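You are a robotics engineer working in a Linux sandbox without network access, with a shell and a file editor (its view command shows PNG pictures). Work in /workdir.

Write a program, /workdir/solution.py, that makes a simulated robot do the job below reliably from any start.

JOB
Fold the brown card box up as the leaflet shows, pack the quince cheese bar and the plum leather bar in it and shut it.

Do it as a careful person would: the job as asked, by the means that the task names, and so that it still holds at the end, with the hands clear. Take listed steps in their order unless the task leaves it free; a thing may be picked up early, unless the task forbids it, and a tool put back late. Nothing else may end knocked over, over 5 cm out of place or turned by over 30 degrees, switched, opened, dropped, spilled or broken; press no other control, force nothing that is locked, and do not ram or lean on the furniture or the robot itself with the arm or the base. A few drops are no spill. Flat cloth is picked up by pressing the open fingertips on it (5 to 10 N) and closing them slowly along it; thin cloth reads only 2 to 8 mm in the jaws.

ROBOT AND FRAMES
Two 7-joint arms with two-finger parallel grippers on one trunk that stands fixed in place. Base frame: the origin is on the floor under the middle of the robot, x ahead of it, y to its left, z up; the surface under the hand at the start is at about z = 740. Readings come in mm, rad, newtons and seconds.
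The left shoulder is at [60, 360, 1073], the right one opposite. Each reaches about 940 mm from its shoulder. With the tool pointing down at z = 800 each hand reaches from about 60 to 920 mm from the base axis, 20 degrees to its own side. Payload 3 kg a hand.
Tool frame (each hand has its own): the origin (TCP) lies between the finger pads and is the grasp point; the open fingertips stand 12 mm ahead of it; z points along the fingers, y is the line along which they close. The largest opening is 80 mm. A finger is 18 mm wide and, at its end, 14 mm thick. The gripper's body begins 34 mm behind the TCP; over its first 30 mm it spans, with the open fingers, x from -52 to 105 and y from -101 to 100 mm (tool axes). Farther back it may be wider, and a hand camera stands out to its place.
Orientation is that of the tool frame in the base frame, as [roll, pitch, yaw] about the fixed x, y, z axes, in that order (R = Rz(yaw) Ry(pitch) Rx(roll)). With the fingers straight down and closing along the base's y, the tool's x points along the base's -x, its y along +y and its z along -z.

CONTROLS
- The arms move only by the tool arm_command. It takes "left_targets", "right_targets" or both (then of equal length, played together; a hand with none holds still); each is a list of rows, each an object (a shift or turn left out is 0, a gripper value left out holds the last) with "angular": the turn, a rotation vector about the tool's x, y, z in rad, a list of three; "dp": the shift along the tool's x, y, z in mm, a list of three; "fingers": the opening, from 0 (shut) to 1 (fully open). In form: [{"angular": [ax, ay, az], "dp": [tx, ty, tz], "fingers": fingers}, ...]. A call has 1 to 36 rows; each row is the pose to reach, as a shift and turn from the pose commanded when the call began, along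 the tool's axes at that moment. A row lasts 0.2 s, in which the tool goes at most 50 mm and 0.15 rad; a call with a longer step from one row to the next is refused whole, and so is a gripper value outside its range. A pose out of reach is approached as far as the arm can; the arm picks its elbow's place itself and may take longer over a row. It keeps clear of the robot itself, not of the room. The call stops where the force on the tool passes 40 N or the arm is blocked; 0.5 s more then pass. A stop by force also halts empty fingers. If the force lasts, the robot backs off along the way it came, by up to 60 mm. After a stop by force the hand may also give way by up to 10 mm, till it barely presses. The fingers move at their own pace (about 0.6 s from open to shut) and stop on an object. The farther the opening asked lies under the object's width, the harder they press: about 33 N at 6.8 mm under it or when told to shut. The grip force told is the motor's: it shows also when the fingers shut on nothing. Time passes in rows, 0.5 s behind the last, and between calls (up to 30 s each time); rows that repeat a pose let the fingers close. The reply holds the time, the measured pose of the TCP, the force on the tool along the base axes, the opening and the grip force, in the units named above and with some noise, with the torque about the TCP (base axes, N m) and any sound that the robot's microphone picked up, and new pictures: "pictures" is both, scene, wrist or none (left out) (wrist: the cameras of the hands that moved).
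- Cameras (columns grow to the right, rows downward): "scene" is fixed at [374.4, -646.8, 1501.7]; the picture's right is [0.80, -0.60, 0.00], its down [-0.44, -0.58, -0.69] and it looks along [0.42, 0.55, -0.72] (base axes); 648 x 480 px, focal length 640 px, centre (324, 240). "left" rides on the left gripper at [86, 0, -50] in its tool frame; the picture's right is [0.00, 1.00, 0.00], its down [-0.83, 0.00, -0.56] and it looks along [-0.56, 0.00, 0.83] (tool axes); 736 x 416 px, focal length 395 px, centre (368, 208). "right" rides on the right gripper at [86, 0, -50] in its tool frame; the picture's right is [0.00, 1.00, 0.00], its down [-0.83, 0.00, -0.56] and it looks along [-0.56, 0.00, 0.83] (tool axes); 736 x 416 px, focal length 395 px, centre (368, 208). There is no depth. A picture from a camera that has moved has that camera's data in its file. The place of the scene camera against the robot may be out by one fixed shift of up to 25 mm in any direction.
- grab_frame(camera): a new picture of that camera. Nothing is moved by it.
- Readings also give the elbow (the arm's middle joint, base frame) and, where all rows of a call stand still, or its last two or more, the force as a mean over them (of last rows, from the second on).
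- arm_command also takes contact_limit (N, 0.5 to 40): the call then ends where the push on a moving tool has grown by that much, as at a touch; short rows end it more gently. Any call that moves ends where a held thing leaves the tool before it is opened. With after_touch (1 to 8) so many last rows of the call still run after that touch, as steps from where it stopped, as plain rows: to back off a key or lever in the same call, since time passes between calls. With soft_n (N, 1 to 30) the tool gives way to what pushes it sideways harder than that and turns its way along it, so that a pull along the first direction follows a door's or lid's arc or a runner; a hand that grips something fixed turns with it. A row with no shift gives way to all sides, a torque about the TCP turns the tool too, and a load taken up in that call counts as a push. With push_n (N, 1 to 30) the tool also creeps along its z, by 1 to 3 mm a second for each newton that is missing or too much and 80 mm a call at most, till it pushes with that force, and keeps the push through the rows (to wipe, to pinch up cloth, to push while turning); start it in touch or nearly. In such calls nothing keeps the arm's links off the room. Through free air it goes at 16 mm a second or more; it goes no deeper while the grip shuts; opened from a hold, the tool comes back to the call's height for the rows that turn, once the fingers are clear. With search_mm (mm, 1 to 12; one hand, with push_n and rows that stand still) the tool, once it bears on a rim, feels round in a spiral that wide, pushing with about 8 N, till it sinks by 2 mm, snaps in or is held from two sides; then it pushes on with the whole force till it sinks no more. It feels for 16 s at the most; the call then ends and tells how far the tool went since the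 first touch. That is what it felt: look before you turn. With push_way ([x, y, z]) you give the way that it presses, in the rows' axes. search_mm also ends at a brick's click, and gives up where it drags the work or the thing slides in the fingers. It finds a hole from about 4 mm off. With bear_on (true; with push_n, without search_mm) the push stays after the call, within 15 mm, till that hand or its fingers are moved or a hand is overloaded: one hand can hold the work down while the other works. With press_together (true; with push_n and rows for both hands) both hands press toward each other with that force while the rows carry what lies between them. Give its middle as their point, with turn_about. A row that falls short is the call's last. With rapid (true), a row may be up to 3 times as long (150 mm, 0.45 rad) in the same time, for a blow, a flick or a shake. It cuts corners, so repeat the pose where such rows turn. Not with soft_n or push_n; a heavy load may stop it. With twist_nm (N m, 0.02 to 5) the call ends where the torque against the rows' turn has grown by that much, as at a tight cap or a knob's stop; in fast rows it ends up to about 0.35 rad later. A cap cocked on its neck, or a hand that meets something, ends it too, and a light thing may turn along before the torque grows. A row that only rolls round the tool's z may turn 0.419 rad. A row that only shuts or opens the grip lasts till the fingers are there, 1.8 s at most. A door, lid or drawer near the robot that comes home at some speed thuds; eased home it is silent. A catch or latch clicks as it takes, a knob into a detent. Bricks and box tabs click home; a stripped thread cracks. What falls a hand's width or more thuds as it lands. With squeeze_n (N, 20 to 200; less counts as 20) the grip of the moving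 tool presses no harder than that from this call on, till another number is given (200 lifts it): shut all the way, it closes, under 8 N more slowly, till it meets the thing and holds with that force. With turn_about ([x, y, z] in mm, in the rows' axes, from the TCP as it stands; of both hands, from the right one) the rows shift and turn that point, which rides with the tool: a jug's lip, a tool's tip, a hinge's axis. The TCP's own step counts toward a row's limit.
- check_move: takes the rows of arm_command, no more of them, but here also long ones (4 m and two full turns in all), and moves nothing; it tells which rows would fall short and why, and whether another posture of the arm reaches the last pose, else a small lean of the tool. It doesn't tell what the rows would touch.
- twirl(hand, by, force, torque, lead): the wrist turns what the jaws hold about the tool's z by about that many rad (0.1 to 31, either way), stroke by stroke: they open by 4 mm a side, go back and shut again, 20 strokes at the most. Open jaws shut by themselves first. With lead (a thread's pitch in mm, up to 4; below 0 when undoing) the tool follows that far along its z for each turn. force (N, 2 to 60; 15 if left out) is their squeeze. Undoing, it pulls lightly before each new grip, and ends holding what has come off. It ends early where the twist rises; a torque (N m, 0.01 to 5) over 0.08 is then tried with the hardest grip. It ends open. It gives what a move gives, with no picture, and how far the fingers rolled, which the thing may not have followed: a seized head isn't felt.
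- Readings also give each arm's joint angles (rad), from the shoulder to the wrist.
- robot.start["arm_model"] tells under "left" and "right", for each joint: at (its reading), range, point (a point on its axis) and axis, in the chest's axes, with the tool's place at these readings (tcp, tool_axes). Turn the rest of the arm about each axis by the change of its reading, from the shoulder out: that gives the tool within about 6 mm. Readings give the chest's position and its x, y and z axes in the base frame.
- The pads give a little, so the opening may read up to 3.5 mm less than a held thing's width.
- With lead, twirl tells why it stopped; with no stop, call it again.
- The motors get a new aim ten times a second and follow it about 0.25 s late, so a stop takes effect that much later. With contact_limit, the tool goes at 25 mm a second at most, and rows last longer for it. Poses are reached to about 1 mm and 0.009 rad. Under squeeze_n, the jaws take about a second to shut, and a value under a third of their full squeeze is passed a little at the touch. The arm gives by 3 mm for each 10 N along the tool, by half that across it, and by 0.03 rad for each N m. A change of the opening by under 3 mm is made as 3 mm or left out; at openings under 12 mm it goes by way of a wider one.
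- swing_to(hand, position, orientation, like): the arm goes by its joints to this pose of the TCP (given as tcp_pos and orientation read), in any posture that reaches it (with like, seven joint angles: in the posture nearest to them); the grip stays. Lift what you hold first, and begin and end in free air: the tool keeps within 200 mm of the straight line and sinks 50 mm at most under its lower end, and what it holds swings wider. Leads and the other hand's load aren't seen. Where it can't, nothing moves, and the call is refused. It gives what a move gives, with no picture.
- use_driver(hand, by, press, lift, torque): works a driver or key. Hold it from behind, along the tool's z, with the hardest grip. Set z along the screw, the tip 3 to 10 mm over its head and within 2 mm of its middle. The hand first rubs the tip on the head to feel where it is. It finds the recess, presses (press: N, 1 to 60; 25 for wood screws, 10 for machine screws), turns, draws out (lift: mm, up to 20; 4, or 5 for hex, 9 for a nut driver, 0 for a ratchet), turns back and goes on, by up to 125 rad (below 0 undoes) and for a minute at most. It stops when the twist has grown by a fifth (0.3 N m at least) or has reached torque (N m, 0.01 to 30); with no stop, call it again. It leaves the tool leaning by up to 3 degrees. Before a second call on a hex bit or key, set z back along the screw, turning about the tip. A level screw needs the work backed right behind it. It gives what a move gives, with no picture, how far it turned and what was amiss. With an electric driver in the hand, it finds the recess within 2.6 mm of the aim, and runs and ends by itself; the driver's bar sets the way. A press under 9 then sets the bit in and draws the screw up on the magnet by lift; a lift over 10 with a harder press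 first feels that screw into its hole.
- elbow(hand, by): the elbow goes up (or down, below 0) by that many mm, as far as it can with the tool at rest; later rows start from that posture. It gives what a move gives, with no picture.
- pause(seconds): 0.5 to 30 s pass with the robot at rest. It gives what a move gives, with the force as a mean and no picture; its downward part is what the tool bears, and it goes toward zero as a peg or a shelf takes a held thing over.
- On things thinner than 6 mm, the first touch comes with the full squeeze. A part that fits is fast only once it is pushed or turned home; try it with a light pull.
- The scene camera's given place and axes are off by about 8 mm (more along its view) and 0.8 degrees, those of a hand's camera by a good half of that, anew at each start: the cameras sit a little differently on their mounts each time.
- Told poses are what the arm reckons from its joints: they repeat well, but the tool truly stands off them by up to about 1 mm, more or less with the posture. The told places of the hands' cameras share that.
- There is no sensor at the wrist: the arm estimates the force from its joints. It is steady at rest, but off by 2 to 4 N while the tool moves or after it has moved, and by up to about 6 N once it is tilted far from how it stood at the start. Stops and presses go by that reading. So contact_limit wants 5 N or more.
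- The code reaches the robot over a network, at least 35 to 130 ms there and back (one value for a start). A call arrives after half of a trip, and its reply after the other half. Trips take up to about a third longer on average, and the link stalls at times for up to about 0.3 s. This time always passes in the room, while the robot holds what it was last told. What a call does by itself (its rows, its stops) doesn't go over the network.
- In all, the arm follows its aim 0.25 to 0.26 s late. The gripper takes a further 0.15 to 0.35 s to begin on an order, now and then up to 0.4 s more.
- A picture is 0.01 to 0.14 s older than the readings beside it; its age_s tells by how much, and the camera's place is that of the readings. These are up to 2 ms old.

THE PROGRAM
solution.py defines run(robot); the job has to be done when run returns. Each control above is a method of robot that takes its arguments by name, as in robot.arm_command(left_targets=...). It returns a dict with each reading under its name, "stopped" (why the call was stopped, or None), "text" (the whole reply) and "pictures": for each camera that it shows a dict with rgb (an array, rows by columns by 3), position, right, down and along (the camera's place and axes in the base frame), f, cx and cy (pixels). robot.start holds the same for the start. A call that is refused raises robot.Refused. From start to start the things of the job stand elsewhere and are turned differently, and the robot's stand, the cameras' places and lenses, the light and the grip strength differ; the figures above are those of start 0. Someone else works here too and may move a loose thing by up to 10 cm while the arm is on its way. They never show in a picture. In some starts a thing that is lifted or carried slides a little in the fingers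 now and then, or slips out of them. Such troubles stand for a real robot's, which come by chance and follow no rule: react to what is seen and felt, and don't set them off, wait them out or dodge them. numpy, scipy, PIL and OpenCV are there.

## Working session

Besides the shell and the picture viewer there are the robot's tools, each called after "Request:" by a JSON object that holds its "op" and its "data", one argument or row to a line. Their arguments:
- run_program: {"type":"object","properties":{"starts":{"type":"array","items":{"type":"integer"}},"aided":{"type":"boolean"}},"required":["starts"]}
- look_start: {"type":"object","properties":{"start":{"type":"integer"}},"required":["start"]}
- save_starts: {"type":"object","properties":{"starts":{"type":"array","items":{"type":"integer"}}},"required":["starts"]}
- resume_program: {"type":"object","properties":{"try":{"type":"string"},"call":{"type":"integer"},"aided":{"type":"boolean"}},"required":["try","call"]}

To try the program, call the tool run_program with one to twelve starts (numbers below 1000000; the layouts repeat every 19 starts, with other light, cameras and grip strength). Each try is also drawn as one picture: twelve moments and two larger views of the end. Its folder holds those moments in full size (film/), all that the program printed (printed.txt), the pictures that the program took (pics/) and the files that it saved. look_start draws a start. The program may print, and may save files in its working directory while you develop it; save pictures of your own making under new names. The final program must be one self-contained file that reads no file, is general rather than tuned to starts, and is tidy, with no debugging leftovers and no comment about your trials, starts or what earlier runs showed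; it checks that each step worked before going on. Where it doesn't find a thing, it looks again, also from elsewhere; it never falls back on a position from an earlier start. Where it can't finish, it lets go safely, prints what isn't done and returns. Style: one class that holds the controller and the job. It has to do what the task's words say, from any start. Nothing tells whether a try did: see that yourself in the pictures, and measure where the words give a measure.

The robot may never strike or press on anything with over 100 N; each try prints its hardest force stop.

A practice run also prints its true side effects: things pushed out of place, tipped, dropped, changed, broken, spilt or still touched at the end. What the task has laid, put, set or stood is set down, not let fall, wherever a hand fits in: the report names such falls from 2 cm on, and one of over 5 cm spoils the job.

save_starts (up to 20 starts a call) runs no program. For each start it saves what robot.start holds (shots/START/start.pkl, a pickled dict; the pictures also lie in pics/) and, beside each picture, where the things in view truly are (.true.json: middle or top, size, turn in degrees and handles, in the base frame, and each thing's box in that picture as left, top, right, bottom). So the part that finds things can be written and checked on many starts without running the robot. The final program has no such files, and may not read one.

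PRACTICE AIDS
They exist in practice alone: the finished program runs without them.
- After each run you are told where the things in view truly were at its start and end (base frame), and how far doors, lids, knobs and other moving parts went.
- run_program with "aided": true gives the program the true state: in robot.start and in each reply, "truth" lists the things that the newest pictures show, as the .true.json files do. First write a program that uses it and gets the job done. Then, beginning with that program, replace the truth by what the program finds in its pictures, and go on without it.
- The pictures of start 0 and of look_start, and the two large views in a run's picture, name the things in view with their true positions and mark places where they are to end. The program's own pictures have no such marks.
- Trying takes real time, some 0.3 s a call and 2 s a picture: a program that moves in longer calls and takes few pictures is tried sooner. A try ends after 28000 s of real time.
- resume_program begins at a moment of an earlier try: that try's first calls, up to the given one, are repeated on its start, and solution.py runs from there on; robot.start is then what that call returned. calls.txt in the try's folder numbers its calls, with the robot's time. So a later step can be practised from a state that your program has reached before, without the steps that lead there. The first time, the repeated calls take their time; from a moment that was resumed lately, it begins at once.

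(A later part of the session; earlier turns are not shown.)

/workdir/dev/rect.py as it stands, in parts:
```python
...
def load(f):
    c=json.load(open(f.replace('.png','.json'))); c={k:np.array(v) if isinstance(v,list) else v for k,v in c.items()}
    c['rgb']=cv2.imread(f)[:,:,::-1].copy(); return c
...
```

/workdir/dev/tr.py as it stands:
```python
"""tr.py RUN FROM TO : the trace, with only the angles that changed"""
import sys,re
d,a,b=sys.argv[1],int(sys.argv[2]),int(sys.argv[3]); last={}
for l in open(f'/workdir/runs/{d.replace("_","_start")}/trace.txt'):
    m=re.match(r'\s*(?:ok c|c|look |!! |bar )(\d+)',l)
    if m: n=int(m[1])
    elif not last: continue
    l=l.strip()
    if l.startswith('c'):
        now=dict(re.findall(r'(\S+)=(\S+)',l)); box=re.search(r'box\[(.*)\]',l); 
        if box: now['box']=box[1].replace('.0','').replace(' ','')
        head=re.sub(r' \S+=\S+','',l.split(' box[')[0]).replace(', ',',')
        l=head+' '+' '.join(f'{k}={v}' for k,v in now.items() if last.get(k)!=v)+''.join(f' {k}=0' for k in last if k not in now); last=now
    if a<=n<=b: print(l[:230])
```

```bash
cd /workdir && python3 dev/tr.py 045_7 166 178; echo; python3 dev/tr.py 045_7 192 229 | cut -c1-170
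```

```text
c166 t367 l[590,71,971] o79.9 F[0,-2,-1] q0.2/-0.0/0.9 
look 167 l t367 sh0.93 (68 -57 180.0)  err x0.4 y0.6 yaw-0.0
c168 t369 l[591,22,766] o20.2 F[0,-1,1] q0.3/0.3/0.3 
c169 t371 l[591,22,758] o20.0 F[-3,0,11] q0.3/0.3/0.3 box=590,-59,741,0
look 170 r t371 sh0.92 (69 -58 -180.0)  err x1.4 y1.1 yaw0.0
c171 t375 r[592,-298,794] o50.0 F[-1,-1,-1] q0.1/0.7/0.5 
c172 t378 r[592,-187,828] o49.8 F[2,-2,0] q0.1/0.6/0.5 e--=83.7 s-=84.8 e-+=88.9 e+-=84.5 front=84.9 s+=84.7 top=5.8 inner=4.9 e++=88.9 box=591,-58,744,0
c173 t380 r[592,-130,800] o43.5 F[-2,-4,3] q0.2/0.7/0.4 s-=85.2 e-+=98.0 e+-=84.0 front=90.9 s+=85.2 top=67.3 inner=16.8 e++=98.0 box=591,-58,741,0
!! 174 stopped in row 6 (left hand): the force on the tool passed its limit at 40 N (the readings are from after the stop); the commanded pose is now the measured one
c174 t382 r[591,-127,772] o33.7 F[0,-3,-1] q-0.1/0.4/0.4 e--=83.6 s-=90.4 e-+=91.7 e+-=83.9 front=90.5 s+=90.3 top=97.3 inner=42.1 e++=91.6 box=591,-55,742,0
c175 t388 l[591,43,814] o40.2 F[-1,0,0] q0.4/0.3/0.4 e--=66.8 s-=89.4 e-+=89.5 e+-=67.1 front=87.6 s+=89.4 top=89.3 inner=51.3 e++=89.5
c176 t391 r[592,-134,832] o37.8 F[0,-2,-2] q-0.1/0.3/0.5 e--=67.1 s-=86.7 e-+=84.7 e+-=67.3 front=51.6 s+=85.3 top=49.7 inner=27.0 e++=83.9 box=591,-50,742,0
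c177 t394 l[600,420,1009] o79.9 F[2,-2,-1] q0.1/-0.0/0.9 
c178 t398 r[591,-188,970] o79.8 F[0,-2,-4] q-0.1/0.0/0.8 

c192 t416 l[591,29,766] o20.3 F[1,-1,0] q0.4/0.1/0.3 
c193 t418 l[594,30,760] o20.3 F[1,2,14] q0.4/0.1/0.3 e--=65.7 s-=86.4 e-+=84.4 e+-=66.4 front=50.8 s+=88.9 e++=86.3
look 194 r t418 sh0.96 (70 -50 179.8)  err x1.1 y-0.4 yaw-0.2
c195 t423 r[591,-152,798] o59.8 F[0,0,0] q0.0/1.2/0.7 e--=64.7 s-=87.3 e-+=85.1 e+-=65.7 front=50.6 s+=89.7 e++=87.0 box=591,-50,741,0
c196 t425 r[592,-130,796] o48.4 F[-2,-6,0] q-0.0/1.1/0.6 s-=87.6 e-+=88.4 e+-=65.6 front=77.4 s+=89.9 top=41.4 inner=24.7 e++=88.9
!! 197 stopped in row 7 (right hand): the held thing left the tool; the commanded pose is now the measured one
c197 t428 r[592,-122,765] o33.3 F[1,0,-1] q-0.3/0.4/0.5 e--=81.0 s-=90.9 e-+=88.6 e+-=80.1 front=63.7 s+=90.7 top=67.2 inner=38.7 e++=88.5 box=591,-36,742,0
c198 t429 r[592,-123,765] o33.2 F[1,0,-2] q-0.3/0.4/0.5 s-=91.0 e+-=79.9 front=63.1 top=67.6 e++=88.4
c199 t430 r[592,-131,765] o23.7 F[1,-5,-1] q-0.3/0.4/0.5 e--=82.4 s-=90.4 back=2.3 e-+=87.0 e+-=81.2 front=42.4 s+=90.8 top=45.9 inner=78.9 e++=87.4 box=591,-32,745,0
c200 t431 r[592,-131,765] o23.7 F[2,-4,-2] q-0.3/0.4/0.5 s-=90.5 back=2.5 e-+=87.1 front=42.1 s+=90.7 top=46.2 inner=78.8 e++=87.3
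c201 t432 r[592,-132,766] o23.7 F[0,-5,-2] q-0.2/0.5/0.5 s-=90.4 back=3.3 e-+=86.4 front=35.7 top=50.1 inner=75.9 e++=86.9 box=591,-32,746,0
c202 t433 r[592,-134,767] o23.5 F[1,-5,-4] q-0.2/0.6/0.4 s-=90.2 back=4.0 e-+=85.5 front=30.4 s+=90.8 top=51.0 inner=75.7 e++=86.6 box=591,-32,747,0
c203 t434 r[592,-135,768] o23.4 F[-1,-4,-4] q-0.1/0.6/0.4 s-=89.9 back=4.6 e-+=84.3 front=25.9 s+=90.9 top=50.9 inner=75.8 e++=86.4 box=591,-33,748,0
c204 t435 r[593,-135,767] o23.4 F[2,-4,0] q-0.2/0.5/0.4 s-=89.5 back=3.9 e-+=85.6 front=32.0 s+=90.5 top=50.7 inner=76.0 e++=86.2 box=592,-34,747,0
c205 t436 r[593,-134,767] o23.2 F[1,-4,-1] q-0.3/0.4/0.5 s-=89.7 back=3.3 e-+=98.0 front=38.3 s+=90.3 top=49.8 inner=76.7 e++=96.3 box=592,-34,746,0
c206 t436 r[593,-132,766] o23.2 F[1,-10,0] q-0.3/0.4/0.5 back=3.2 e-+=100.4 front=38.8 top=49.6 inner=76.9 e++=98.9 box=592,-32,746,0
c207 t437 r[593,-133,766] o23.2 F[1,-8,-4] q-0.2/0.5/0.5 e--=82.5 s-=89.6 back=3.4 e-+=87.7 front=34.9 s+=90.4 top=49.4 inner=77.1 e++=86.3 box=592,-32,747,0
c208 t438 r[593,-134,767] o23.2 F[4,-5,-3] q-0.2/0.5/0.4 e--=82.6 s-=89.5 back=4.0 e-+=84.5 front=30.5 top=49.3 inner=77.2 e++=86.0 box=592,-33,747,0
c209 t439 r[592,-135,767] o23.2 F[0,-5,-4] q-0.1/0.6/0.4 e--=82.7 back=4.4 e-+=83.8 front=26.1 s+=90.5 top=49.1 inner=77.4 e++=85.5 box=592,-33,748,0
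c210 t440 r[592,-135,767] o23.2 F[2,-4,-3] q-0.2/0.5/0.4 e--=83.2 s-=89.4 back=3.8 e-+=85.5 front=32.1 s+=90.0 top=49.0 inner=77.5 e++=85.4 box=591,-33,747,0
c211 t440 r[592,-133,767] o23.2 F[4,-3,-1] q-0.3/0.4/0.5 e--=83.1 s-=89.5 back=3.4 e-+=95.9 front=38.6 s+=89.9 top=48.2 inner=78.2 e++=94.8
c212 t442 r[592,-134,759] o40.2 F[1,0,3] q-0.3/0.4/0.5 e--=79.3 s-=90.4 e-+=86.9 e+-=79.8 front=41.2 s+=90.4 top=62.5 inner=61.6 e++=87.0 box=591,-34,741,0 back=0
c213 t443 r[593,-135,879] o40.2 F[0,-2,-1] q-0.4/0.2/0.7 e--=78.8 s-=90.6 e-+=87.5 e+-=79.1 front=46.8 s+=90.5 top=49.8 inner=44.2 e++=87.4 box=592,-34,741,0
c214 t444 l[592,31,828] o20.3 F[0,0,0] q0.5/0.1/0.4 e--=78.7 s-=86.7 e-+=83.9 e+-=78.9 s+=85.4 e++=83.8 box=591,-34,742,0
c215 t447 l[602,421,1006] o79.9 F[1,0,0] q0.3/-0.0/0.9 
c216 t451 r[593,-180,970] o79.9 F[0,-1,0] q-0.3/0.1/0.8 
look 217 r t451 sh0.96 (71 -36 -180.0) front=49 top=44 inner=50 err x1.7 y-2.0 yaw0.0 front2.1 top-5.8 inner5.7
c218 t454 l[594,93,969] o79.9 F[1,-1,1] q0.5/-0.2/0.9 
look 219 l t454 sh0.92 (70 -33 179.8)  err x0.5 y1.3 yaw-0.2
c220 t457 l[592,45,767] o20.4 F[2,0,0] q0.5/-0.0/0.3 
c221 t458 l[593,46,758] o20.2 F[0,0,12] q0.5/-0.0/0.3 e--=78.8 s+=86.2 box=591,-34,741,0
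c222 t460 r[591,-162,970] o79.9 F[-1,-2,-3] q-0.3/0.1/0.9 e--=78.9 s-=86.8 s+=86.3
look 223 r t460 sh1.00 (71 -35 179.9)  err x2.3 y-0.8 yaw-0.1
c224 t465 r[592,-136,798] o60.1 F[0,2,-2] q-0.2/1.3/0.8 e--=79.0 e-+=84.0 e+-=79.1 s+=86.5 box=592,-34,741,0
c225 t466 r[594,-118,798] o51.7 F[-2,-11,6] q-0.2/1.2/0.6 e--=79.3 s-=86.7 e-+=86.8 e+-=79.4 front=65.9 top=36.7 inner=55.8 e++=86.7 box=592,-32,741,0
c226 t468 r[594,-105,769] o37.2 F[2,0,3] q-0.5/0.6/0.6 s-=89.5 e-+=89.2 e+-=79.6 front=84.3 s+=89.5 top=16.6 inner=117.7 e++=89.2 box=593,-32,741,0
c227 t469 r[593,-109,766] o34.2 F[1,5,-2] q-0.5/0.6/0.6 e-+=89.4 front=86.9 top=7.5 inner=130.0 e++=89.4 box=591,-36,741,0
c228 t470 r[592,-110,765] o33.2 F[1,5,-2] q-0.5/0.6/0.6 s-=89.6 front=87.4 s+=89.6 top=8.8 inner=130.6 box=591,-37,742,0
!! 229 stopped in row 1 (left hand): the force on the tool passed its limit at 40 N (the readings are from after the stop); the commanded pose is now the measured one
c229 t471 r[592,-114,764] o9.2 F[0,-2,1] q-0.5/0.6/0.6 e--=80.6 s-=89.4 e-+=89.9 e+-=80.8 front=90.5 s+=89.3 top=59.7 inner=119.8 e++=89.9 box=592,-31,743,0
```

```bash
cd /workdir && python3 dev/tr.py 045_3 178 199; echo; python3 dev/tr.py 045_0 187 205
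```

```text
c178 t382 l[587,21,758] o19.8 F[-5,2,15] q0.3/0.3/0.3 box=587,-59,741,0
look 179 r t382 sh0.92 (63 -59 179.7)  err x-2.8 y0.2 yaw-0.3
c180 t386 r[584,-300,790] o50.2 F[2,0,2] q0.1/0.7/0.5 
c181 t388 r[584,-187,828] o49.8 F[0,-3,1] q0.1/0.6/0.5 e-+=88.9 e--=83.3 inner=5.0 top=5.9 front=84.9 s-=85.5 e+-=84.5 s+=84.5 e++=88.8 box=587,-59,743,0
c182 t391 r[585,-131,800] o42.9 F[1,-4,8] q0.2/0.6/0.4 e-+=98.6 inner=15.5 top=69.1 front=90.9 e+-=84.4 s+=85.6 e++=98.2 box=588,-59,741,0
!! 183 stopped in row 6 (right hand): the held thing left the tool; the commanded pose is now the measured one
c183 t393 r[585,-131,769] o34.6 F[1,0,1] q-0.2/0.3/0.4 e-+=91.3 e--=83.2 inner=45.1 top=97.0 front=90.5 s-=90.3 s+=90.3 e++=91.3 box=588,-60,742,0
c184 t394 r[585,-132,767] o30.4 F[1,-1,5] q-0.2/0.3/0.4 e-+=90.3 inner=50.6 top=97.7 e++=90.4 box=589,-59,741,0
c185 t396 r[585,-138,766] o23.2 F[1,0,3] q-0.2/0.3/0.4 e-+=89.6 e--=83.1 inner=62.4 top=96.1 front=89.2 s-=90.0 e+-=84.3 s+=90.0 e++=89.6 box=589,-61,741,0
c186 t397 r[585,-138,767] o21.7 F[0,-1,2] q-0.2/0.3/0.4 inner=69.7 top=90.9 front=89.3 s-=89.6 s+=89.3 box=589,-61,742,0
c187 t399 r[584,-140,766] o17.1 F[1,0,0] q-0.1/0.3/0.4 e-+=89.5 inner=86.6 top=80.3 front=88.7 s-=89.2 e+-=84.2 s+=89.1 e++=89.5 box=588,-60,742,0
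c188 t401 r[584,-142,766] o13.7 F[1,0,-1] q-0.0/0.4/0.4 e-+=89.6 inner=98.4 top=73.3 front=89.1 box=588,-59,741,0
c189 t401 r[584,-143,766] o12.9 F[1,2,1] q0.0/0.5/0.4 inner=106.7 top=69.9 front=89.6 e++=89.6 box=588,-60,742,0
c190 t403 r[584,-143,767] o11.0 F[2,-2,3] q-0.1/0.3/0.4 inner=107.6 front=89.7
c191 t404 r[584,-141,766] o9.1 F[-1,0,4] q-0.2/0.2/0.4 inner=108.3 top=71.9 front=89.9 s+=88.4 box=588,-58,742,0
c192 t406 r[584,-142,765] o13.3 F[0,0,0] q-0.2/0.2/0.4 inner=104.1 top=74.7 front=89.6 s+=88.5 box=588,-58,741,0
!! 193 heard: click, click
c193 t407 r[584,-141,758] o13.3 F[-2,-2,11] q-0.2/0.3/0.4 inner=97.6 top=81.4 front=89.5 s+=88.8
c194 t408 r[584,-141,758] o9.1 F[-2,-1,9] q-0.2/0.3/0.4 e--=83.0 inner=98.1 top=82.4 front=89.6
c195 t409 r[584,-141,758] o40.3 F[1,0,2] q-0.2/0.3/0.4 inner=96.8 top=82.2 front=89.5
c196 t410 r[583,-142,878] o40.3 F[1,0,-2] q-0.3/0.1/0.6 
c197 t412 l[588,21,827] o19.8 F[1,0,0] q0.3/0.3/0.4 
c198 t415 l[601,420,1008] o79.8 F[0,0,1] q0.1/-0.0/0.9 
c199 t418 r[584,-187,969] o80.2 F[0,-1,-1] q-0.1/0.0/0.8 

c187 t409 l[591,20,765] o19.7 F[-1,-1,2] q0.4/0.1/0.3 
c188 t411 l[591,20,758] o19.7 F[-5,2,13] q0.4/0.1/0.3 front=28.1 box=591,-58,741,0
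look 189 r t411 sh0.93 (70 -57 -179.8)  err x1.6 y0.5 yaw0.2
c190 t415 r[594,-297,793] o50.0 F[0,0,0] q0.1/0.6/0.5 front=28.0 e+-=83.2 s+=86.3
c191 t418 r[593,-186,828] o49.8 F[0,-1,-1] q0.2/0.6/0.5 e--=83.8 inner=5.0 e++=89.1 top=5.8 s-=85.3 front=85.5 e+-=84.6 e-+=89.0 box=592,-58,744,0
c192 t420 r[594,-129,800] o43.4 F[0,-4,5] q0.2/0.6/0.4 inner=13.5 e++=96.0 top=70.7 s-=86.4 front=90.7 e+-=83.4 e-+=96.5 s+=86.5 box=592,-58,741,0
c193 t422 r[594,-129,768] o33.0 F[2,-2,7] q-0.1/0.2/0.5 inner=46.6 e++=92.4 top=98.0 s-=90.4 front=90.6 e-+=92.4 s+=90.4 box=592,-57,741,0
c194 t423 r[594,-134,767] o22.3 F[1,1,3] q-0.1/0.2/0.4 inner=62.6 e++=89.6 top=96.4 s-=90.3 front=88.8 e-+=89.6 s+=90.5
c195 t424 r[594,-135,768] o20.6 F[2,1,3] q-0.1/0.2/0.4 inner=71.4 top=89.7 s-=89.2 front=89.4 e+-=83.5 box=592,-57,742,0
c196 t426 r[593,-138,768] o16.0 F[-1,-2,5] q-0.1/0.3/0.4 inner=88.5 top=79.2 s-=89.0 front=88.7 e-+=89.5 box=592,-57,741,0
c197 t427 r[594,-140,768] o13.3 F[-1,0,4] q-0.0/0.3/0.4 inner=100.0 top=72.6 s-=88.9 front=89.1 e-+=89.6
c198 t428 r[593,-141,768] o12.1 F[3,2,3] q0.0/0.4/0.4 inner=107.6 s-=88.4 front=89.8 e+-=83.4
c199 t429 r[593,-141,768] o10.5 F[0,0,3] q-0.1/0.3/0.4 inner=100.3 top=80.2 s-=88.7 front=89.6
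!! 200 heard: click, click
c200 t430 r[593,-141,767] o9.4 F[0,-1,5] q-0.2/0.2/0.5 inner=100.1 top=80.4 front=89.7
c201 t431 r[593,-140,758] o40.5 F[1,0,-1] q-0.1/0.2/0.4 inner=96.2 top=82.9 s-=88.8 front=89.4
c202 t432 r[592,-141,878] o40.5 F[1,0,-1] q-0.2/0.1/0.7 
c203 t433 l[591,21,822] o19.7 F[1,1,0] q0.4/0.1/0.4 box=591,-57,741,0
c204 t437 l[599,420,1000] o79.7 F[-3,-1,-1] q0.2/-0.0/0.9 
c205 t440 r[593,-186,969] o80.1 F[0,1,-1] q-0.1/0.0/0.8 
```

```bash
cd /workdir && python3 dev/tr.py 045_14 89 117 | grep -v "^look" | cut -c1-150; echo; python3 dev/tr.py 045_5 95 116 | grep -v "^look"| cut -c1-150; echo; python3 dev/tr.py 045_0 55 76 | cut -c1-150
```

```text
ok c89 t192 a side bent | s+=50
c91 t195 r[523,-181,767] o80.0 F[1,-2,2] q-0.1/0.2/0.6 
!! 92 stopped in row 14 (right hand): the force on the tool passed its limit at 40 N (the readings are from after the stop); the commanded pose is now
c92 t198 r[549,-181,770] o43.0 F[0,0,3] q-0.0/0.2/1.0 s-=85.5 s+=90.5 box=626,-178,741,1
c93 t200 r[577,-181,823] o49.0 F[2,-1,1] q-0.0/0.2/1.2 s-=85.4 s+=50.5 box=655,-175,742,2
c94 t202 r[582,-285,970] o80.0 F[0,0,2] q-0.1/0.0/0.8 
c96 t205 r[628,-282,970] o80.0 F[0,-2,2] q-0.1/0.0/0.8 
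c98 t208 r[537,-132,769] o34.1 F[-6,-2,8] q-0.9/-0.3/-0.6 
c99 t209 r[538,-132,770] o2.9 F[2,-2,0] q-0.9/-0.3/-0.6 s+=50.6 box=654,-175,742,2
c100 t211 r[492,-132,770] o2.9 F[1,-1,1] q-0.9/-0.1/-0.6 s+=50.8 box=607,-177,741,0
c101 t212 r[493,-132,769] o33.8 F[2,-1,0] q-0.9/-0.1/-0.6 s+=50.5 box=607,-177,742,0
c102 t213 r[461,-132,809] o33.8 F[1,-3,-1] q-1.0/-0.1/-0.5 
c103 t215 r[578,-285,971] o80.0 F[1,-2,1] q-2.2/-0.1/0.8 
!! 104 swing right
c104 t220 r[578,-284,970] o80.0 F[1,0,2] q0.0/-0.0/0.8 
c106 t222 r[518,-181,767] o80.0 F[1,-2,1] q0.1/0.0/0.5 
c107 t227 r[552,-180,765] o25.5 F[-6,-3,18] q0.1/0.1/1.0 s+=133.1 box=610,-177,741,0
c108 t233  s+=133.6 box=611,-177,741,0
c109 t236 r[520,-180,823] o76.3 F[0,-2,2] q0.1/0.0/0.7 s+=78.1 box=615,-176,742,1
c110 t238 r[578,-285,970] o80.0 F[3,-2,0] q0.0/0.0/0.8 
c112 t240 r[547,-179,767] o80.0 F[2,-2,0] q0.1/0.0/0.6 
c113 t245 r[575,-179,767] o33.1 F[-7,-5,24] q0.1/0.1/1.0 s+=144.9 e+-=-21.0 e++=-21.1 box=617,-176,741,1
c114 t251  s+=147.0 e+-=-28.7 e++=-28.7
c115 t254 r[549,-180,823] o75.9 F[2,-1,0] q0.1/0.0/0.7 s-=85.3 s+=87.0 e+-=-11.6 e++=-11.6 box=621,-176,742,1
c116 t256 r[585,-283,970] o80.0 F[-1,-1,2] q0.1/-0.0/0.8 
ok c117 t256 a side stand | s+=87 e++=-12 e+-=-12

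c95 t207 r[576,-286,970] o80.1 F[1,2,2] q0.3/-0.0/0.8 
c97 t210 r[542,-182,767] o80.1 F[2,0,1] q0.3/-0.2/0.6 
!! 98 stopped in row 18 (right hand): the force on the tool passed its limit at 40 N (the readings are from after the stop); the commanded pose is now
c98 t214 r[573,-181,769] o27.6 F[1,0,8] q0.3/-0.1/1.1 e++=-3.6 e+-=-3.7 s+=136.1 box=624,-179,741,0
c99 t216 r[601,-182,820] o40.0 F[2,0,2] q0.3/-0.1/1.2 s-=86.7 s+=74.2 box=662,-175,742,5 e++=0 e+-=0
c100 t219 r[586,-286,969] o80.1 F[1,0,0] q0.3/-0.0/0.8 
c102 t221 r[640,-282,970] o80.1 F[1,0,0] q0.3/-0.1/0.9 
c104 t224 r[555,-134,776] o34.3 F[1,0,2] q-0.1/-0.8/0.1 
c105 t225 r[555,-134,777] o2.9 F[1,0,2] q-0.1/-0.8/0.1 s+=74.4 box=660,-175,741,5
c106 t227 r[505,-130,777] o2.9 F[1,0,-1] q-0.2/-0.9/0.0 s+=74.3 box=607,-179,741,0
c107 t228 r[505,-130,777] o33.8 F[1,0,-1] q-0.2/-0.9/0.0 s+=74.1 box=606,-180,742,0
c108 t229 r[492,-130,826] o33.8 F[0,0,0] q-0.1/-0.8/0.1 
c109 t231 r[577,-285,970] o79.6 F[1,1,0] q0.0/0.0/0.8 
c111 t234 r[533,-180,768] o79.6 F[1,1,1] q0.1/0.0/0.6 
c112 t238 r[565,-179,767] o29.1 F[-10,0,24] q0.1/0.1/1.1 e++=-18.2 e+-=-18.2 s+=143.6 box=610,-179,741,0
c113 t245  e++=-26.4 e+-=-26.4 s+=145.6 box=611,-179,741,0
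c114 t247 r[535,-180,824] o77.2 F[1,0,1] q0.1/0.0/0.7 s-=86.6 e++=-10.2 e+-=-10.2 s+=85.9 box=614,-179,742,0
c115 t249 r[575,-284,971] o80.1 F[0,0,0] q0.0/-0.0/0.8 
ok c116 t249 a side stand | s+=86 e++=-10 e+-=-10

bar 55 p (787 325 90) misfit 0.8 err 0.7 -0.8 0.3
c56 t110 l[600,420,1000] o79.7 F[0,-1,-1] q0.1/-0.0/0.9  
c57 t113 r[704,-200,971] o80.1 F[0,0,-1] q0.1/-0.0/1.0  
look 58 r t113 sh0.96 (164 -94 25.6) s-=-1 err x2.2 y0.2 yaw0.6 s--1.4
c59 t115 r[702,-122,760] o80.1 F[1,0,0] q0.1/-0.1/0.7  
c60 t117 r[702,-122,755] o80.1 F[-2,-2,13] q0.1/-0.1/0.7  box=686,-94,741,-155
!! 61 stopped in row 24 (right hand): the force on the tool passed its limit at 40 N (the readings are from after the stop); the commanded pose is now
c61 t122 r[599,-219,755] o80.1 F[0,0,1] q-0.1/0.2/0.4  box=619,-158,741,-170
c62 t124 r[598,-220,815] o80.1 F[2,0,0] q-0.1/0.1/0.5  box=619,-158,742,-170
c63 t127 r[704,-203,971] o80.1 F[-1,1,0] q-0.0/0.0/1.0  
look 64 r t127 sh0.91 (98 -158 10.3) s-=1 err x2.3 y-0.1 yaw0.3 s-0.7
c65 t129 r[611,-266,970] o80.1 F[1,0,0] q-0.1/0.0/0.8  
look 66 r t129 sh0.96 (98 -158 10.1) s-=2 err x1.5 y-0.2 yaw0.1 s-1.8
c67 t131 r[626,-187,761] o80.1 F[-1,0,0] q-0.0/0.0/0.5  
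c68 t133 r[626,-188,755] o80.1 F[-4,-3,14] q-0.0/0.0/0.5  box=619,-158,741,-170
!! 69 stopped in row 13 (right hand): the force on the tool passed its limit at 40 N (the readings are from after the stop); the commanded pose is now
c69 t137 r[609,-172,755] o80.1 F[0,0,2] q-0.1/0.2/0.4  box=613,-140,741,-179
c70 t138 r[609,-172,815] o80.1 F[0,0,0] q-0.2/0.1/0.5  box=613,-140,742,-179
c71 t141 r[609,-267,970] o80.1 F[1,-1,0] q-0.2/0.0/0.8  
look 72 r t141 sh0.89 (92 -140 1.0) s-=1 err x1.7 y0.4 yaw-0.0 s-0.9
c73 t143 r[587,-244,970] o80.1 F[0,0,0] q-0.2/0.0/0.8  
look 74 r t143 sh0.95 (92 -140 0.9) s-=1 err x2.0 y0.4 yaw-0.1 s-0.9
c75 t148 r[491,-142,753] o50.0 F[0,2,1] q0.1/-2.5/1.2  
c76 t149 r[491,-142,753] o2.7 F[1,2,1] q0.1/-2.5/1.2 s-=18.7 box=615,-140,742,-179
```

```bash
cd /workdir && python3 dev/tr.py 045_1 309 325 | cut -c1-170; echo; python3 dev/tr.py 045_0 15 30 | cut -c1-150; echo;  python3 dev/tr.py 045_13 15 24 | cut -c1-150
```

```text
c309 t674 r[614,-227,969] o80.0 F[-2,0,-1] q-0.0/0.0/0.9 
look 310 r t674 sh0.90 (90 86 0.3)  err x0.8 y-0.3 yaw-0.7
ok c310 t674 box ready for packing |
look 311 r t674 sh0.90 (89 85 0.7)  err x0.4 y-0.7 yaw-0.3
c312 t678 l[649,328,950] o80.0 F[0,1,0] q-0.0/0.0/0.8 
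bar 313 q (699 325 90) misfit 0.7 err 0.8 1.2 0.0
!! 314 stopped in row 15 (left hand): the force on the tool passed its limit at 40 N (the readings are from after the stop); the commanded pose is now the measured one
c314 t682 l[699,325,773] o70.1 F[-1,-2,2] q0.1/-0.1/0.6 
c315 t684 l[699,326,832] o76.0 F[0,0,-1] q0.1/-0.1/0.7 
look 316 r t684 sh0.89 (89 85 0.9)  err x0.2 y-0.5 yaw-0.1
c317 t688 l[648,328,950] o80.0 F[0,-1,-1] q-0.0/0.0/0.8 
c319 t689 l[580,319,950] o80.0 F[0,0,1] q-0.0/0.0/0.8 
bar 320 q (630 315 88) misfit 0.7 err 0.8 1.6 0.3
c321 t693 l[629,315,760] o69.9 F[0,-1,0] q0.1/-0.2/0.4 
c322 t695 l[629,315,760] o47.9 F[-1,-2,0] q0.1/-0.2/0.4 
look 323 r t695 sh0.92 (89 86 0.9)  err x0.0 y-0.4 yaw-0.1
c324 t697 l[576,80,822] o47.9 F[0,-1,-1] q0.2/-0.2/0.6 
look 325 r t697 sh0.91 (89 86 0.9)  err x0.1 y-0.3 yaw-0.1

c15 t28 l[572,235,950] o80.1 F[0,1,1] q0.0/-0.0/0.8  
bar 16 q (622 223 64) misfit 0.8 err -0.1 -0.8 0.5
c17 t32 l[622,223,760] o70.0 F[0,-1,2] q0.2/-0.2/0.5  
c18 t34 l[622,223,760] o47.8 F[-1,-1,1] q0.2/-0.2/0.5  
!! 19 stopped in row 6 (left hand): the held thing left the tool; the commanded pose is now the measured one
c19 t36 l[702,326,783] o41.8 F[0,0,2] q0.1/-0.1/0.6  
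c20 t37 l[702,326,844] o47.8 F[0,0,1] q0.1/-0.1/0.7  
c21 t41 l[652,329,950] o79.7 F[1,-2,0] q-0.1/0.0/0.8  
c23 t43 l[618,287,950] o79.7 F[-1,-1,0] q-0.1/0.0/0.8  
bar 24 q (667 280 80) misfit 0.7 err 0.4 -0.9 0.6
c25 t46 l[667,280,760] o69.9 F[-1,-2,0] q0.1/-0.1/0.5  
c26 t50 l[667,279,760] o0.0 F[-2,-1,1] q0.1/-0.1/0.5  
c27 t52 l[667,280,820] o40.0 F[0,-2,1] q0.1/-0.1/0.6  
c28 t56 l[618,287,950] o80.1 F[0,-1,1] q-0.0/0.0/0.8  
c30 t57 l[672,347,950] o80.1 F[0,-2,0] q-0.1/0.0/0.9  

c15 t28 l[621,130,950] o80.0 F[0,0,0] q-0.1/0.0/0.8  
bar 16 q (667 112 122) misfit 0.6 err -0.4 -0.1 0.1
c17 t31 l[667,112,760] o69.9 F[0,1,1] q0.0/-0.0/0.6  
c18 t32 l[666,112,760] o47.7 F[-1,0,0] q0.0/-0.0/0.6  
!! 19 stopped in row 7 (left hand): the held thing left the tool; the commanded pose is now the measured one
c19 t34 l[741,310,786] o32.8 F[-1,1,1] q0.1/-0.1/0.7  
c20 t37 l[741,310,845] o39.7 F[0,0,0] q0.1/-0.1/0.8  
c21 t40 l[691,314,950] o79.8 F[0,2,1] q-0.1/0.0/0.9  
c23 t42 l[657,228,950] o79.8 F[0,1,-1] q0.0/0.0/0.9  
bar 24 q (706 217 105) misfit 0.8 err -1.0 -0.4 0.4
```

```bash
cd /workdir && python3 dev/lv.py 045_6:278,286 045_3:293 045_1:260 && python3 - <<'EOF'
import pickle
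for r,ns in (('6',(278,286)),('3',(293,)),('1',(260,))):
    for e in pickle.load(open(f'runs/045_start{r}/log.pkl','rb')):
        if e['n'] in ns: print(r,e['n'],' '.join('%s %.0f/%.0f'%(k,e['result'].get(k,0),v) for k,v in e['truth'].items() if abs(e['result'].get(k,0)-v)>1.5))
EOF
```

```text
6 278 x 604/610 y 86/84 back 1/4 flap 50/46 ('side', -1) 87/89 ('wing', -1) 3/1 ('side', 1) 93/92 ('wing', 1) 88/92 ('ear', 1, -1) 87/84
6 286 x 607/613 y 86/83 back 1/5 lid 0/-2 flap 49/46 ('side', -1) 86/89 ('wing', 1) 87/92 ('ear', 1, -1) 87/84
3 293 x 607/614 y 84/81 back 0/4 flap 50/46 ('side', -1) 86/90 ('wing', -1) 77/75 ('side', 1) 94/92 ('wing', 1) 84/92 ('ear', 1, -1) 86/84
1 260 y -129/-125 top 82/79 inner 97/100 back 1/4 flap 50/46 ('side', 1) 94/92 ('wing', 1) 47/50
```

View /workdir/pics/a.png

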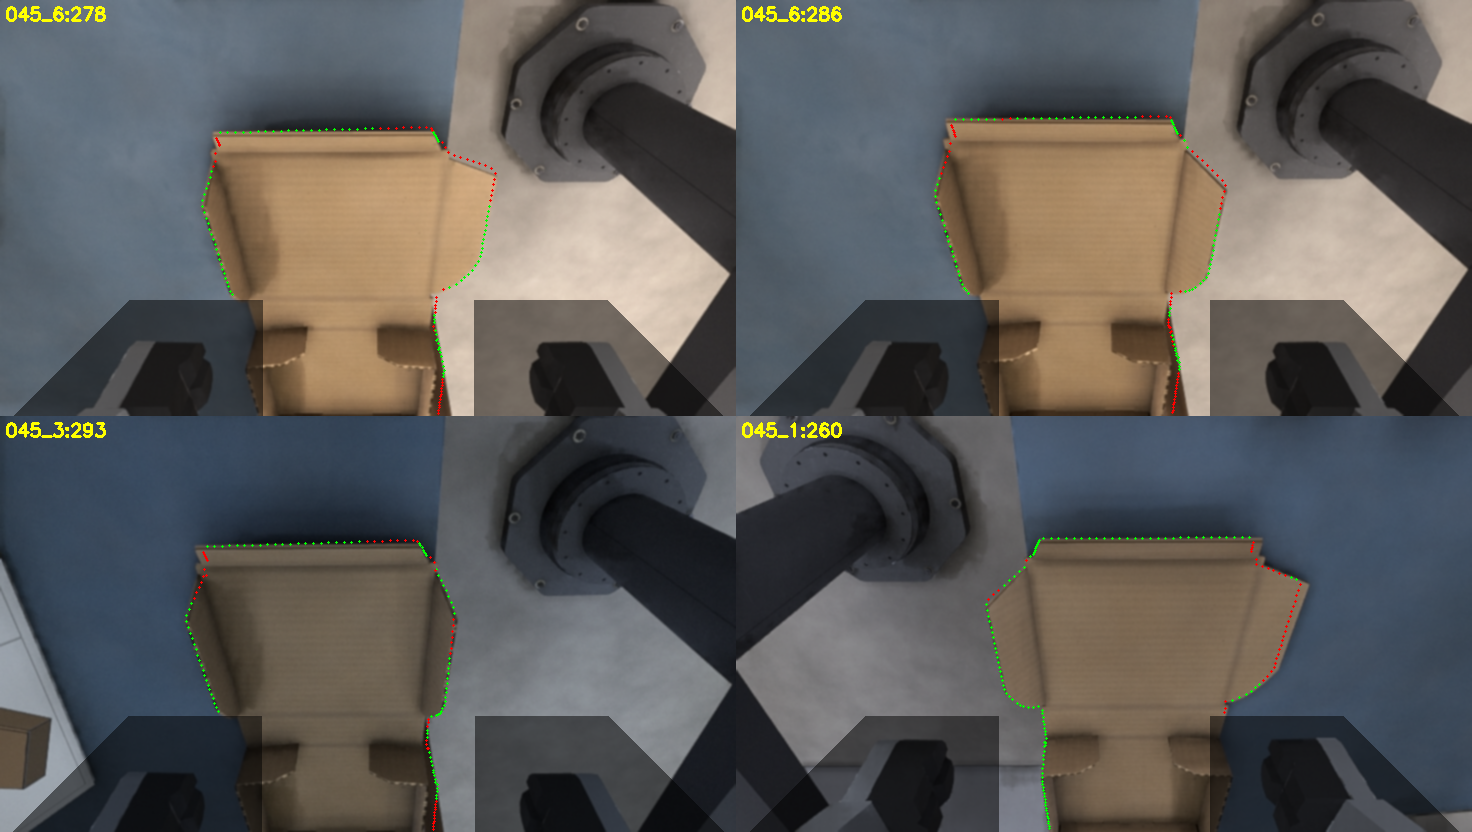

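```bash
cd /workdir && ls && wc -l src/*.py && cat src/a_head.py src/b_move.py
```

```text
build.sh
dev
pics
runs
shots
solution.py
src
src_041
src_044
start0
  129 src/a_head.py
  172 src/b_move.py
  148 src/c_see.py
  138 src/d_find.py
  252 src/e_fold.py
  239 src/f_pack.py
    4 src/z_run.py
 1082 total
"""Folds a roll-end mailer box from its flat blank, packs two fruit bars in it and shuts it.

Box frame: the origin lies under the middle of the box's bottom, y points to the front wall.
Lengths are in mm, angles in degrees. A pose is (TCP position, tool axes, opening or None).
"""
import itertools
import math
import re

import cv2
import numpy as np
from scipy.optimize import least_squares
from scipy.spatial.transform import Rotation

X, Y, Z = np.eye(3)
DOWN = np.diag([-1., 1., -1.])
TABLE = 740.
SIDE = {'left': 1, 'right': -1}
OTHER = {'left': 'right', 'right': 'left'}
BARS = ('quince cheese bar', 'plum leather bar')
LOCKED = {'front': 90, 'top': 82, 'inner': 97, ('ear', -1, 1): 90, ('ear', 1, 1): 90}
SPRUNG = {'front': 52, 'top': 50, 'inner': 55}


def vec(*values):
    return np.array(values, float)


def unit(v):
    return v / np.linalg.norm(v)


def sin(angle):
    return math.sin(math.radians(angle))


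def cos(angle):
    return math.cos(math.radians(angle))


def wrap(angle, period=360):
    return (angle + period / 2) % period - period / 2


def spin(axis, angle):
    return cv2.Rodrigues(axis * math.radians(angle))[0]


def axes(z, x):
    z = unit(z)
    x = unit(x - z * (x @ z))
    return np.column_stack([x, np.cross(z, x), z])


def blank():
    """The panels, parents first: (parent, point on the crease, way out from it, flat outline)."""
    def strip(parent, way, half):
        return parent, vec(0, half[0][1], 1.5), way * Y, half + [(-x, y) for x, y in half[::-1]]

    def flank(parent, s, half):
        return parent, vec(s * half[0][0], 0, 1.5), s * X, [(s * x, y) for x, y in half]

    panels = {
        'base': strip(None, 0, [(91.5, -86.5), (91.5, 86.5)]),
        'front': strip('base', 1, [(92.7, 86.5), (92.7, 134.6)]),
        'top': strip('front', 1, [(88.3, 134.6), (88.3, 141.2)]),
        'inner': strip('top', 1, [(88, 141.2), (85.5, 186.3), (67, 186.3), (66, 190), (35, 190), (34, 186.3)]),
        'back': strip('base', -1, [(91, -86.5), (91, -134.7)]),
        'lid': strip('back', -1, [(87, -134.7), (87, -297.6)]),
        'flap': strip('lid', -1, [(82, -297.6), (70.5, -336.5)])}
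    for s in (-1, 1):
        panels['side', s] = flank('base', s, [(91.5, -83.2), (139, -83.2), (139, 83.2), (91.5, 83.2)])
        panels['wing', s] = flank('lid', s, [(87, -141), (100, -145), (111, -154), (120, -167), (126.7, -184),
                                             (126.7, -275), (87, -290)])
        for e, tip in ((1, 141.5), (-1, 137.5)):
            outline = [(93.5, 83.2), (93.5, tip), (127.3, tip), (137.3, tip - 20), (137.3, 83.2)]
            panels['ear', s, e] = ('side', s), vec(0, e * 83.2, 1.5), e * Y, [(s * x, e * y) for x, y in outline]
    return panels


def rim_samples():
    """Points along all outlines: their panel's number, their flat place and their direction."""
    rows = []
    for number, (_, _, _, outline) in enumerate(PANELS.values()):
        corners = np.array(outline, float)
        for a, b in zip(corners, np.roll(corners, -1, 0)):
            count = int(np.linalg.norm(b - a) / 5)
            rows += [(number, *(a + (b - a) * (k + .5) / count), 0, *unit(b - a), 0) for k in range(count)]
    rows = np.array(rows)
    return rows[:, 0].astype(int), rows[:, 1:4], rows[:, 4:]


PANELS = blank()
RIM_PANEL, RIM_POINT, RIM_WAY = rim_samples()


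def unfold(box):
    """Turn and shift that take each flat panel to its place in the base frame."""
    placed = {'base': (spin(Z, box['yaw']), vec(box['x'], box['y'], TABLE))}
    for name, (parent, hinge, out, _) in PANELS.items():
        if parent:
            turn, shift = placed[parent]
            fold = spin(vec(out[1], -out[0], 0), box.get(name, 0))
            placed[name] = turn @ fold, shift + turn @ (hinge - fold @ hinge)
    return placed


def carried(box, numbers, points):
    """Where these flat points of these panels are in the base frame."""
    turns, shifts = map(np.array, zip(*unfold(box).values()))
    return np.einsum('nij,nj->ni', turns[numbers], points) + shifts[numbers]


def sample(image, pixels):
    pixels = pixels.astype(np.float32)
    return cv2.remap(image, pixels[..., 0], pixels[..., 1], cv2.INTER_LINEAR)


class Hitch(Exception):
    """A move or a grip did not go as planned; the step is tried again."""


class OutOfReach(Hitch):
    """The arm could not follow a move."""


class Stuck(Exception):
    """The job cannot go on."""


class BoxPacker:
    def __init__(self, robot):
        self.robot, self.reply = robot, robot.start
        self.aim = {hand: self.measured(hand) for hand in SIDE}
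        self.state = {}         # the box's x, y and yaw, its creases' angles, the cameras' mounting errors
        self.card_warmth = {hand: .11 for hand in SIDE}
        self.edge = self.table_end = None
        self.bars = {}          # x, y and yaw of each bar when it was last seen
        self.clicks = 0

    # ------------------------------------------------------------------ moving

    def measured(self, hand):
        return (vec(*self.reply[hand + '_tcp_pos']),
                Rotation.from_euler('xyz', self.reply[hand + '_orientation']).as_matrix())

    def opening(self, hand):
        return self.reply[hand + '_opening']

    def wait(self, seconds):
        self.reply = self.robot.pause(seconds=seconds)

    def move(self, hand, *poses, stride=45, **options):
        """Takes the hand through these poses in straight lines."""
        rows, (start, start_turn) = [], self.aim[hand]
        for position, turn, opening in poses:
            swing = Rotation.from_matrix(start_turn.T @ turn).as_rotvec()
            count = math.ceil(max(np.linalg.norm(position - start) / stride, np.linalg.norm(swing) / .145, 1))
            rows += [(start + (position - start) * k / count,
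                      start_turn @ Rotation.from_rotvec(swing * k / count).as_matrix(), opening)
                     for k in range(1, count + 1)]
            start, start_turn = position, turn
        while rows:
            rows = rows[self.send(hand, rows[:36], options):]
        if np.linalg.norm(self.measured(hand)[0] - start) > 12:
            self.aim[hand] = self.measured(hand)
            raise Hitch(f'the {hand} hand fell short')

    def send(self, hand, rows, options):
        """One call of the arm; tells how many of the rows are done."""
        start, start_turn = self.aim[hand]
        targets = [{'dp': (start_turn.T @ (position - start)).tolist(),
                    'angular': Rotation.from_matrix(start_turn.T @ turn).as_rotvec().tolist(),
                    **({} if opening is None else {'fingers': min(max(opening / 80, 0), 1)})}
                   for position, turn, opening in rows]
        try:
            self.reply = self.robot.arm_command(**{hand + '_targets': targets}, **options)
        except self.robot.Refused as refusal:
            raise Hitch(f'a move of the {hand} hand was refused: {refusal}')
        self.clicks += self.reply['text'].count('click')
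        stopped = self.reply['stopped']
        if not stopped and 'out of reach' not in self.reply['text']:
            self.aim[hand] = rows[-1][:2]
            return len(rows)
        self.aim[hand] = self.measured(hand)
        if not stopped:
            raise OutOfReach(f'the {hand} arm could not follow')
        row = re.search(r'row (\d+)', stopped)
        if row and 'left the tool' in stopped and 'squeeze_n' not in options:
            return int(row[1]) - 1
        raise Hitch(f'the {hand} hand was stopped: {stopped}')

    @staticmethod
    def lean_and_heading(hand, turn):
        """Splits a tool orientation; the heading is counted within the range of that hand's wrist."""
        axis = np.cross(-Z, turn[:, 2])
        size = np.linalg.norm(axis)
        lean = axis / max(size, 1e-9) * math.atan2(size, -turn[2, 2])
        x = Rotation.from_rotvec(-lean).apply(turn[:, 0])
        middle = -65 * SIDE[hand]
        return lean, wrap(math.degrees(math.atan2(-x[1], -x[0])) - middle) + middle

    def over(self, hand, pose, clear):
        """The way to a pose: up to that height over the table, across, and down."""
        (start, start_turn), (end, end_turn, opening) = self.aim[hand], pose
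        start, end = (vec(*p[:2], max(p[2], TABLE + clear)) for p in (start, end))
        (lean, heading), (end_lean, end_heading) = (self.lean_and_heading(hand, t) for t in (start_turn, end_turn))
        swing = np.linalg.norm(end_lean - lean) + math.radians(abs(end_heading - heading))
        count = math.ceil(max(np.linalg.norm(end - start) / 44, swing / .14, 1))
        way = [(start, start_turn, None)]
        for t in np.linspace(0, 1, count + 1)[1:]:
            turn = Rotation.from_rotvec(lean + (end_lean - lean) * t).as_matrix()
            way.append((start + (end - start) * t, turn @ spin(Z, heading + (end_heading - heading) * t) @ DOWN, opening))
        return way + [pose]

    def hover(self, hand, position, camera_side):
        """Brings the open hand to rest, pointing down, high over the table, with the arm in a plain posture."""
        pose = position, axes(-Z, camera_side), 80
        here, turn = self.aim[hand]
        if np.linalg.norm(here - position) < 12 and abs(turn - pose[1]).max() < .06 and self.opening(hand) > 78:
            return
        plain = False
        for _ in range(20):
            try:
                self.move(hand, *self.over(hand, pose, 170), pose)
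                joints = self.reply[hand + '_joint angles']
                plain = abs(joints[2]) < .9 and abs(joints[4]) < .6
                break
            except OutOfReach:
                if self.aim[hand][0][2] > TABLE + 160:
                    break
        else:
            raise Stuck(f'the {hand} arm cannot rise')
        if not plain:
            self.swing(hand, *pose[:2])
        self.aim[hand] = self.measured(hand)

    def swing(self, hand, position, turn):
        """Goes to a pose by the joints, which unwinds them."""
        line = self.reach(hand, position)
        shoulder = -SIDE[hand] * math.atan2(line[1], line[0])
        wrist = shoulder + SIDE[hand] * math.radians(self.lean_and_heading(hand, turn)[1])
        try:
            self.reply = self.robot.swing_to(hand=hand, position=position.tolist(), like=[shoulder, .2, 0, 2, 0, .9, wrist],
                                             orientation=Rotation.from_matrix(turn).as_euler('xyz').tolist())
        except self.robot.Refused as refusal:
            print(f'A swing of the {hand} arm was refused:', refusal)

    def rest(self, hand):
        self.hover(hand, vec(600, 420 * SIDE[hand], TABLE + 260), Y * SIDE[hand])

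    def raised(self, hand, by, opening=None):
        position, turn = self.aim[hand]
        return position + Z * by, turn, opening

    def withdraw(self):
        """Both hands let go and draw back along their fingers."""
        for hand in SIDE:
            position, turn = self.aim[hand]
            if position[2] < TABLE + 220:
                try:
                    opened = position, turn, max(self.opening(hand) + 6, 40)
                    back = 60 if turn[2, 2] < -.25 else 22
                    self.move(hand, opened, opened, opened, (position - back * turn[:, 2], turn, None))
                except Hitch as trouble:
                    print('While letting go,', trouble)

    def press(self, hand, pose, clear):
        """Comes down on the card, gently, with a pose that lies a few mm inside it."""
        self.move(hand, *self.over(hand, (pose[0] + 13 * Z, *pose[1:]), clear))
        self.move(hand, pose, pose, stride=3)

    def pinch(self, hand, pose, thickness=3):
        """Shuts the fingers at this pose and makes sure that they hold card."""
        self.move(hand, (*pose[:2], 0), squeeze_n=200)
        self.check_pinch(hand, thickness)

    def check_pinch(self, hand, thickness=3):
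        if not -2 < self.opening(hand) - thickness < 3:
            raise Hitch(f'the {hand} hand has no hold of the card')

    @staticmethod
    def reach(hand, point):
        """The level line from that hand's shoulder to a point."""
        return vec(point[0] - 60, point[1] - 360 * SIDE[hand], 0)

    # ------------------------------------------------------------------ poses on the box

    def at(self, point, fingers, camera_side, opening=None, panel='base', angles=None):
        """The pose with the fingertips at a point of a panel, all given as on the flat blank."""
        turn, shift = unfold({key: self.state[key] for key in ('x', 'y', 'yaw')} | (angles or {}))[panel]
        tool = turn @ axes(fingers, camera_side)
        return shift + turn @ vec(*point) - 12 * tool[:, 2], tool, opening

    def own_end(self, hand):
        """1 if the box's front is on that hand's side, -1 if its lid is."""
        return SIDE[hand] * (1 if cos(self.state['yaw']) > 0 else -1)

    def near_side(self):
        """The sign of the box's x on the side next to the robot."""
        return -self.own_end('left')
```

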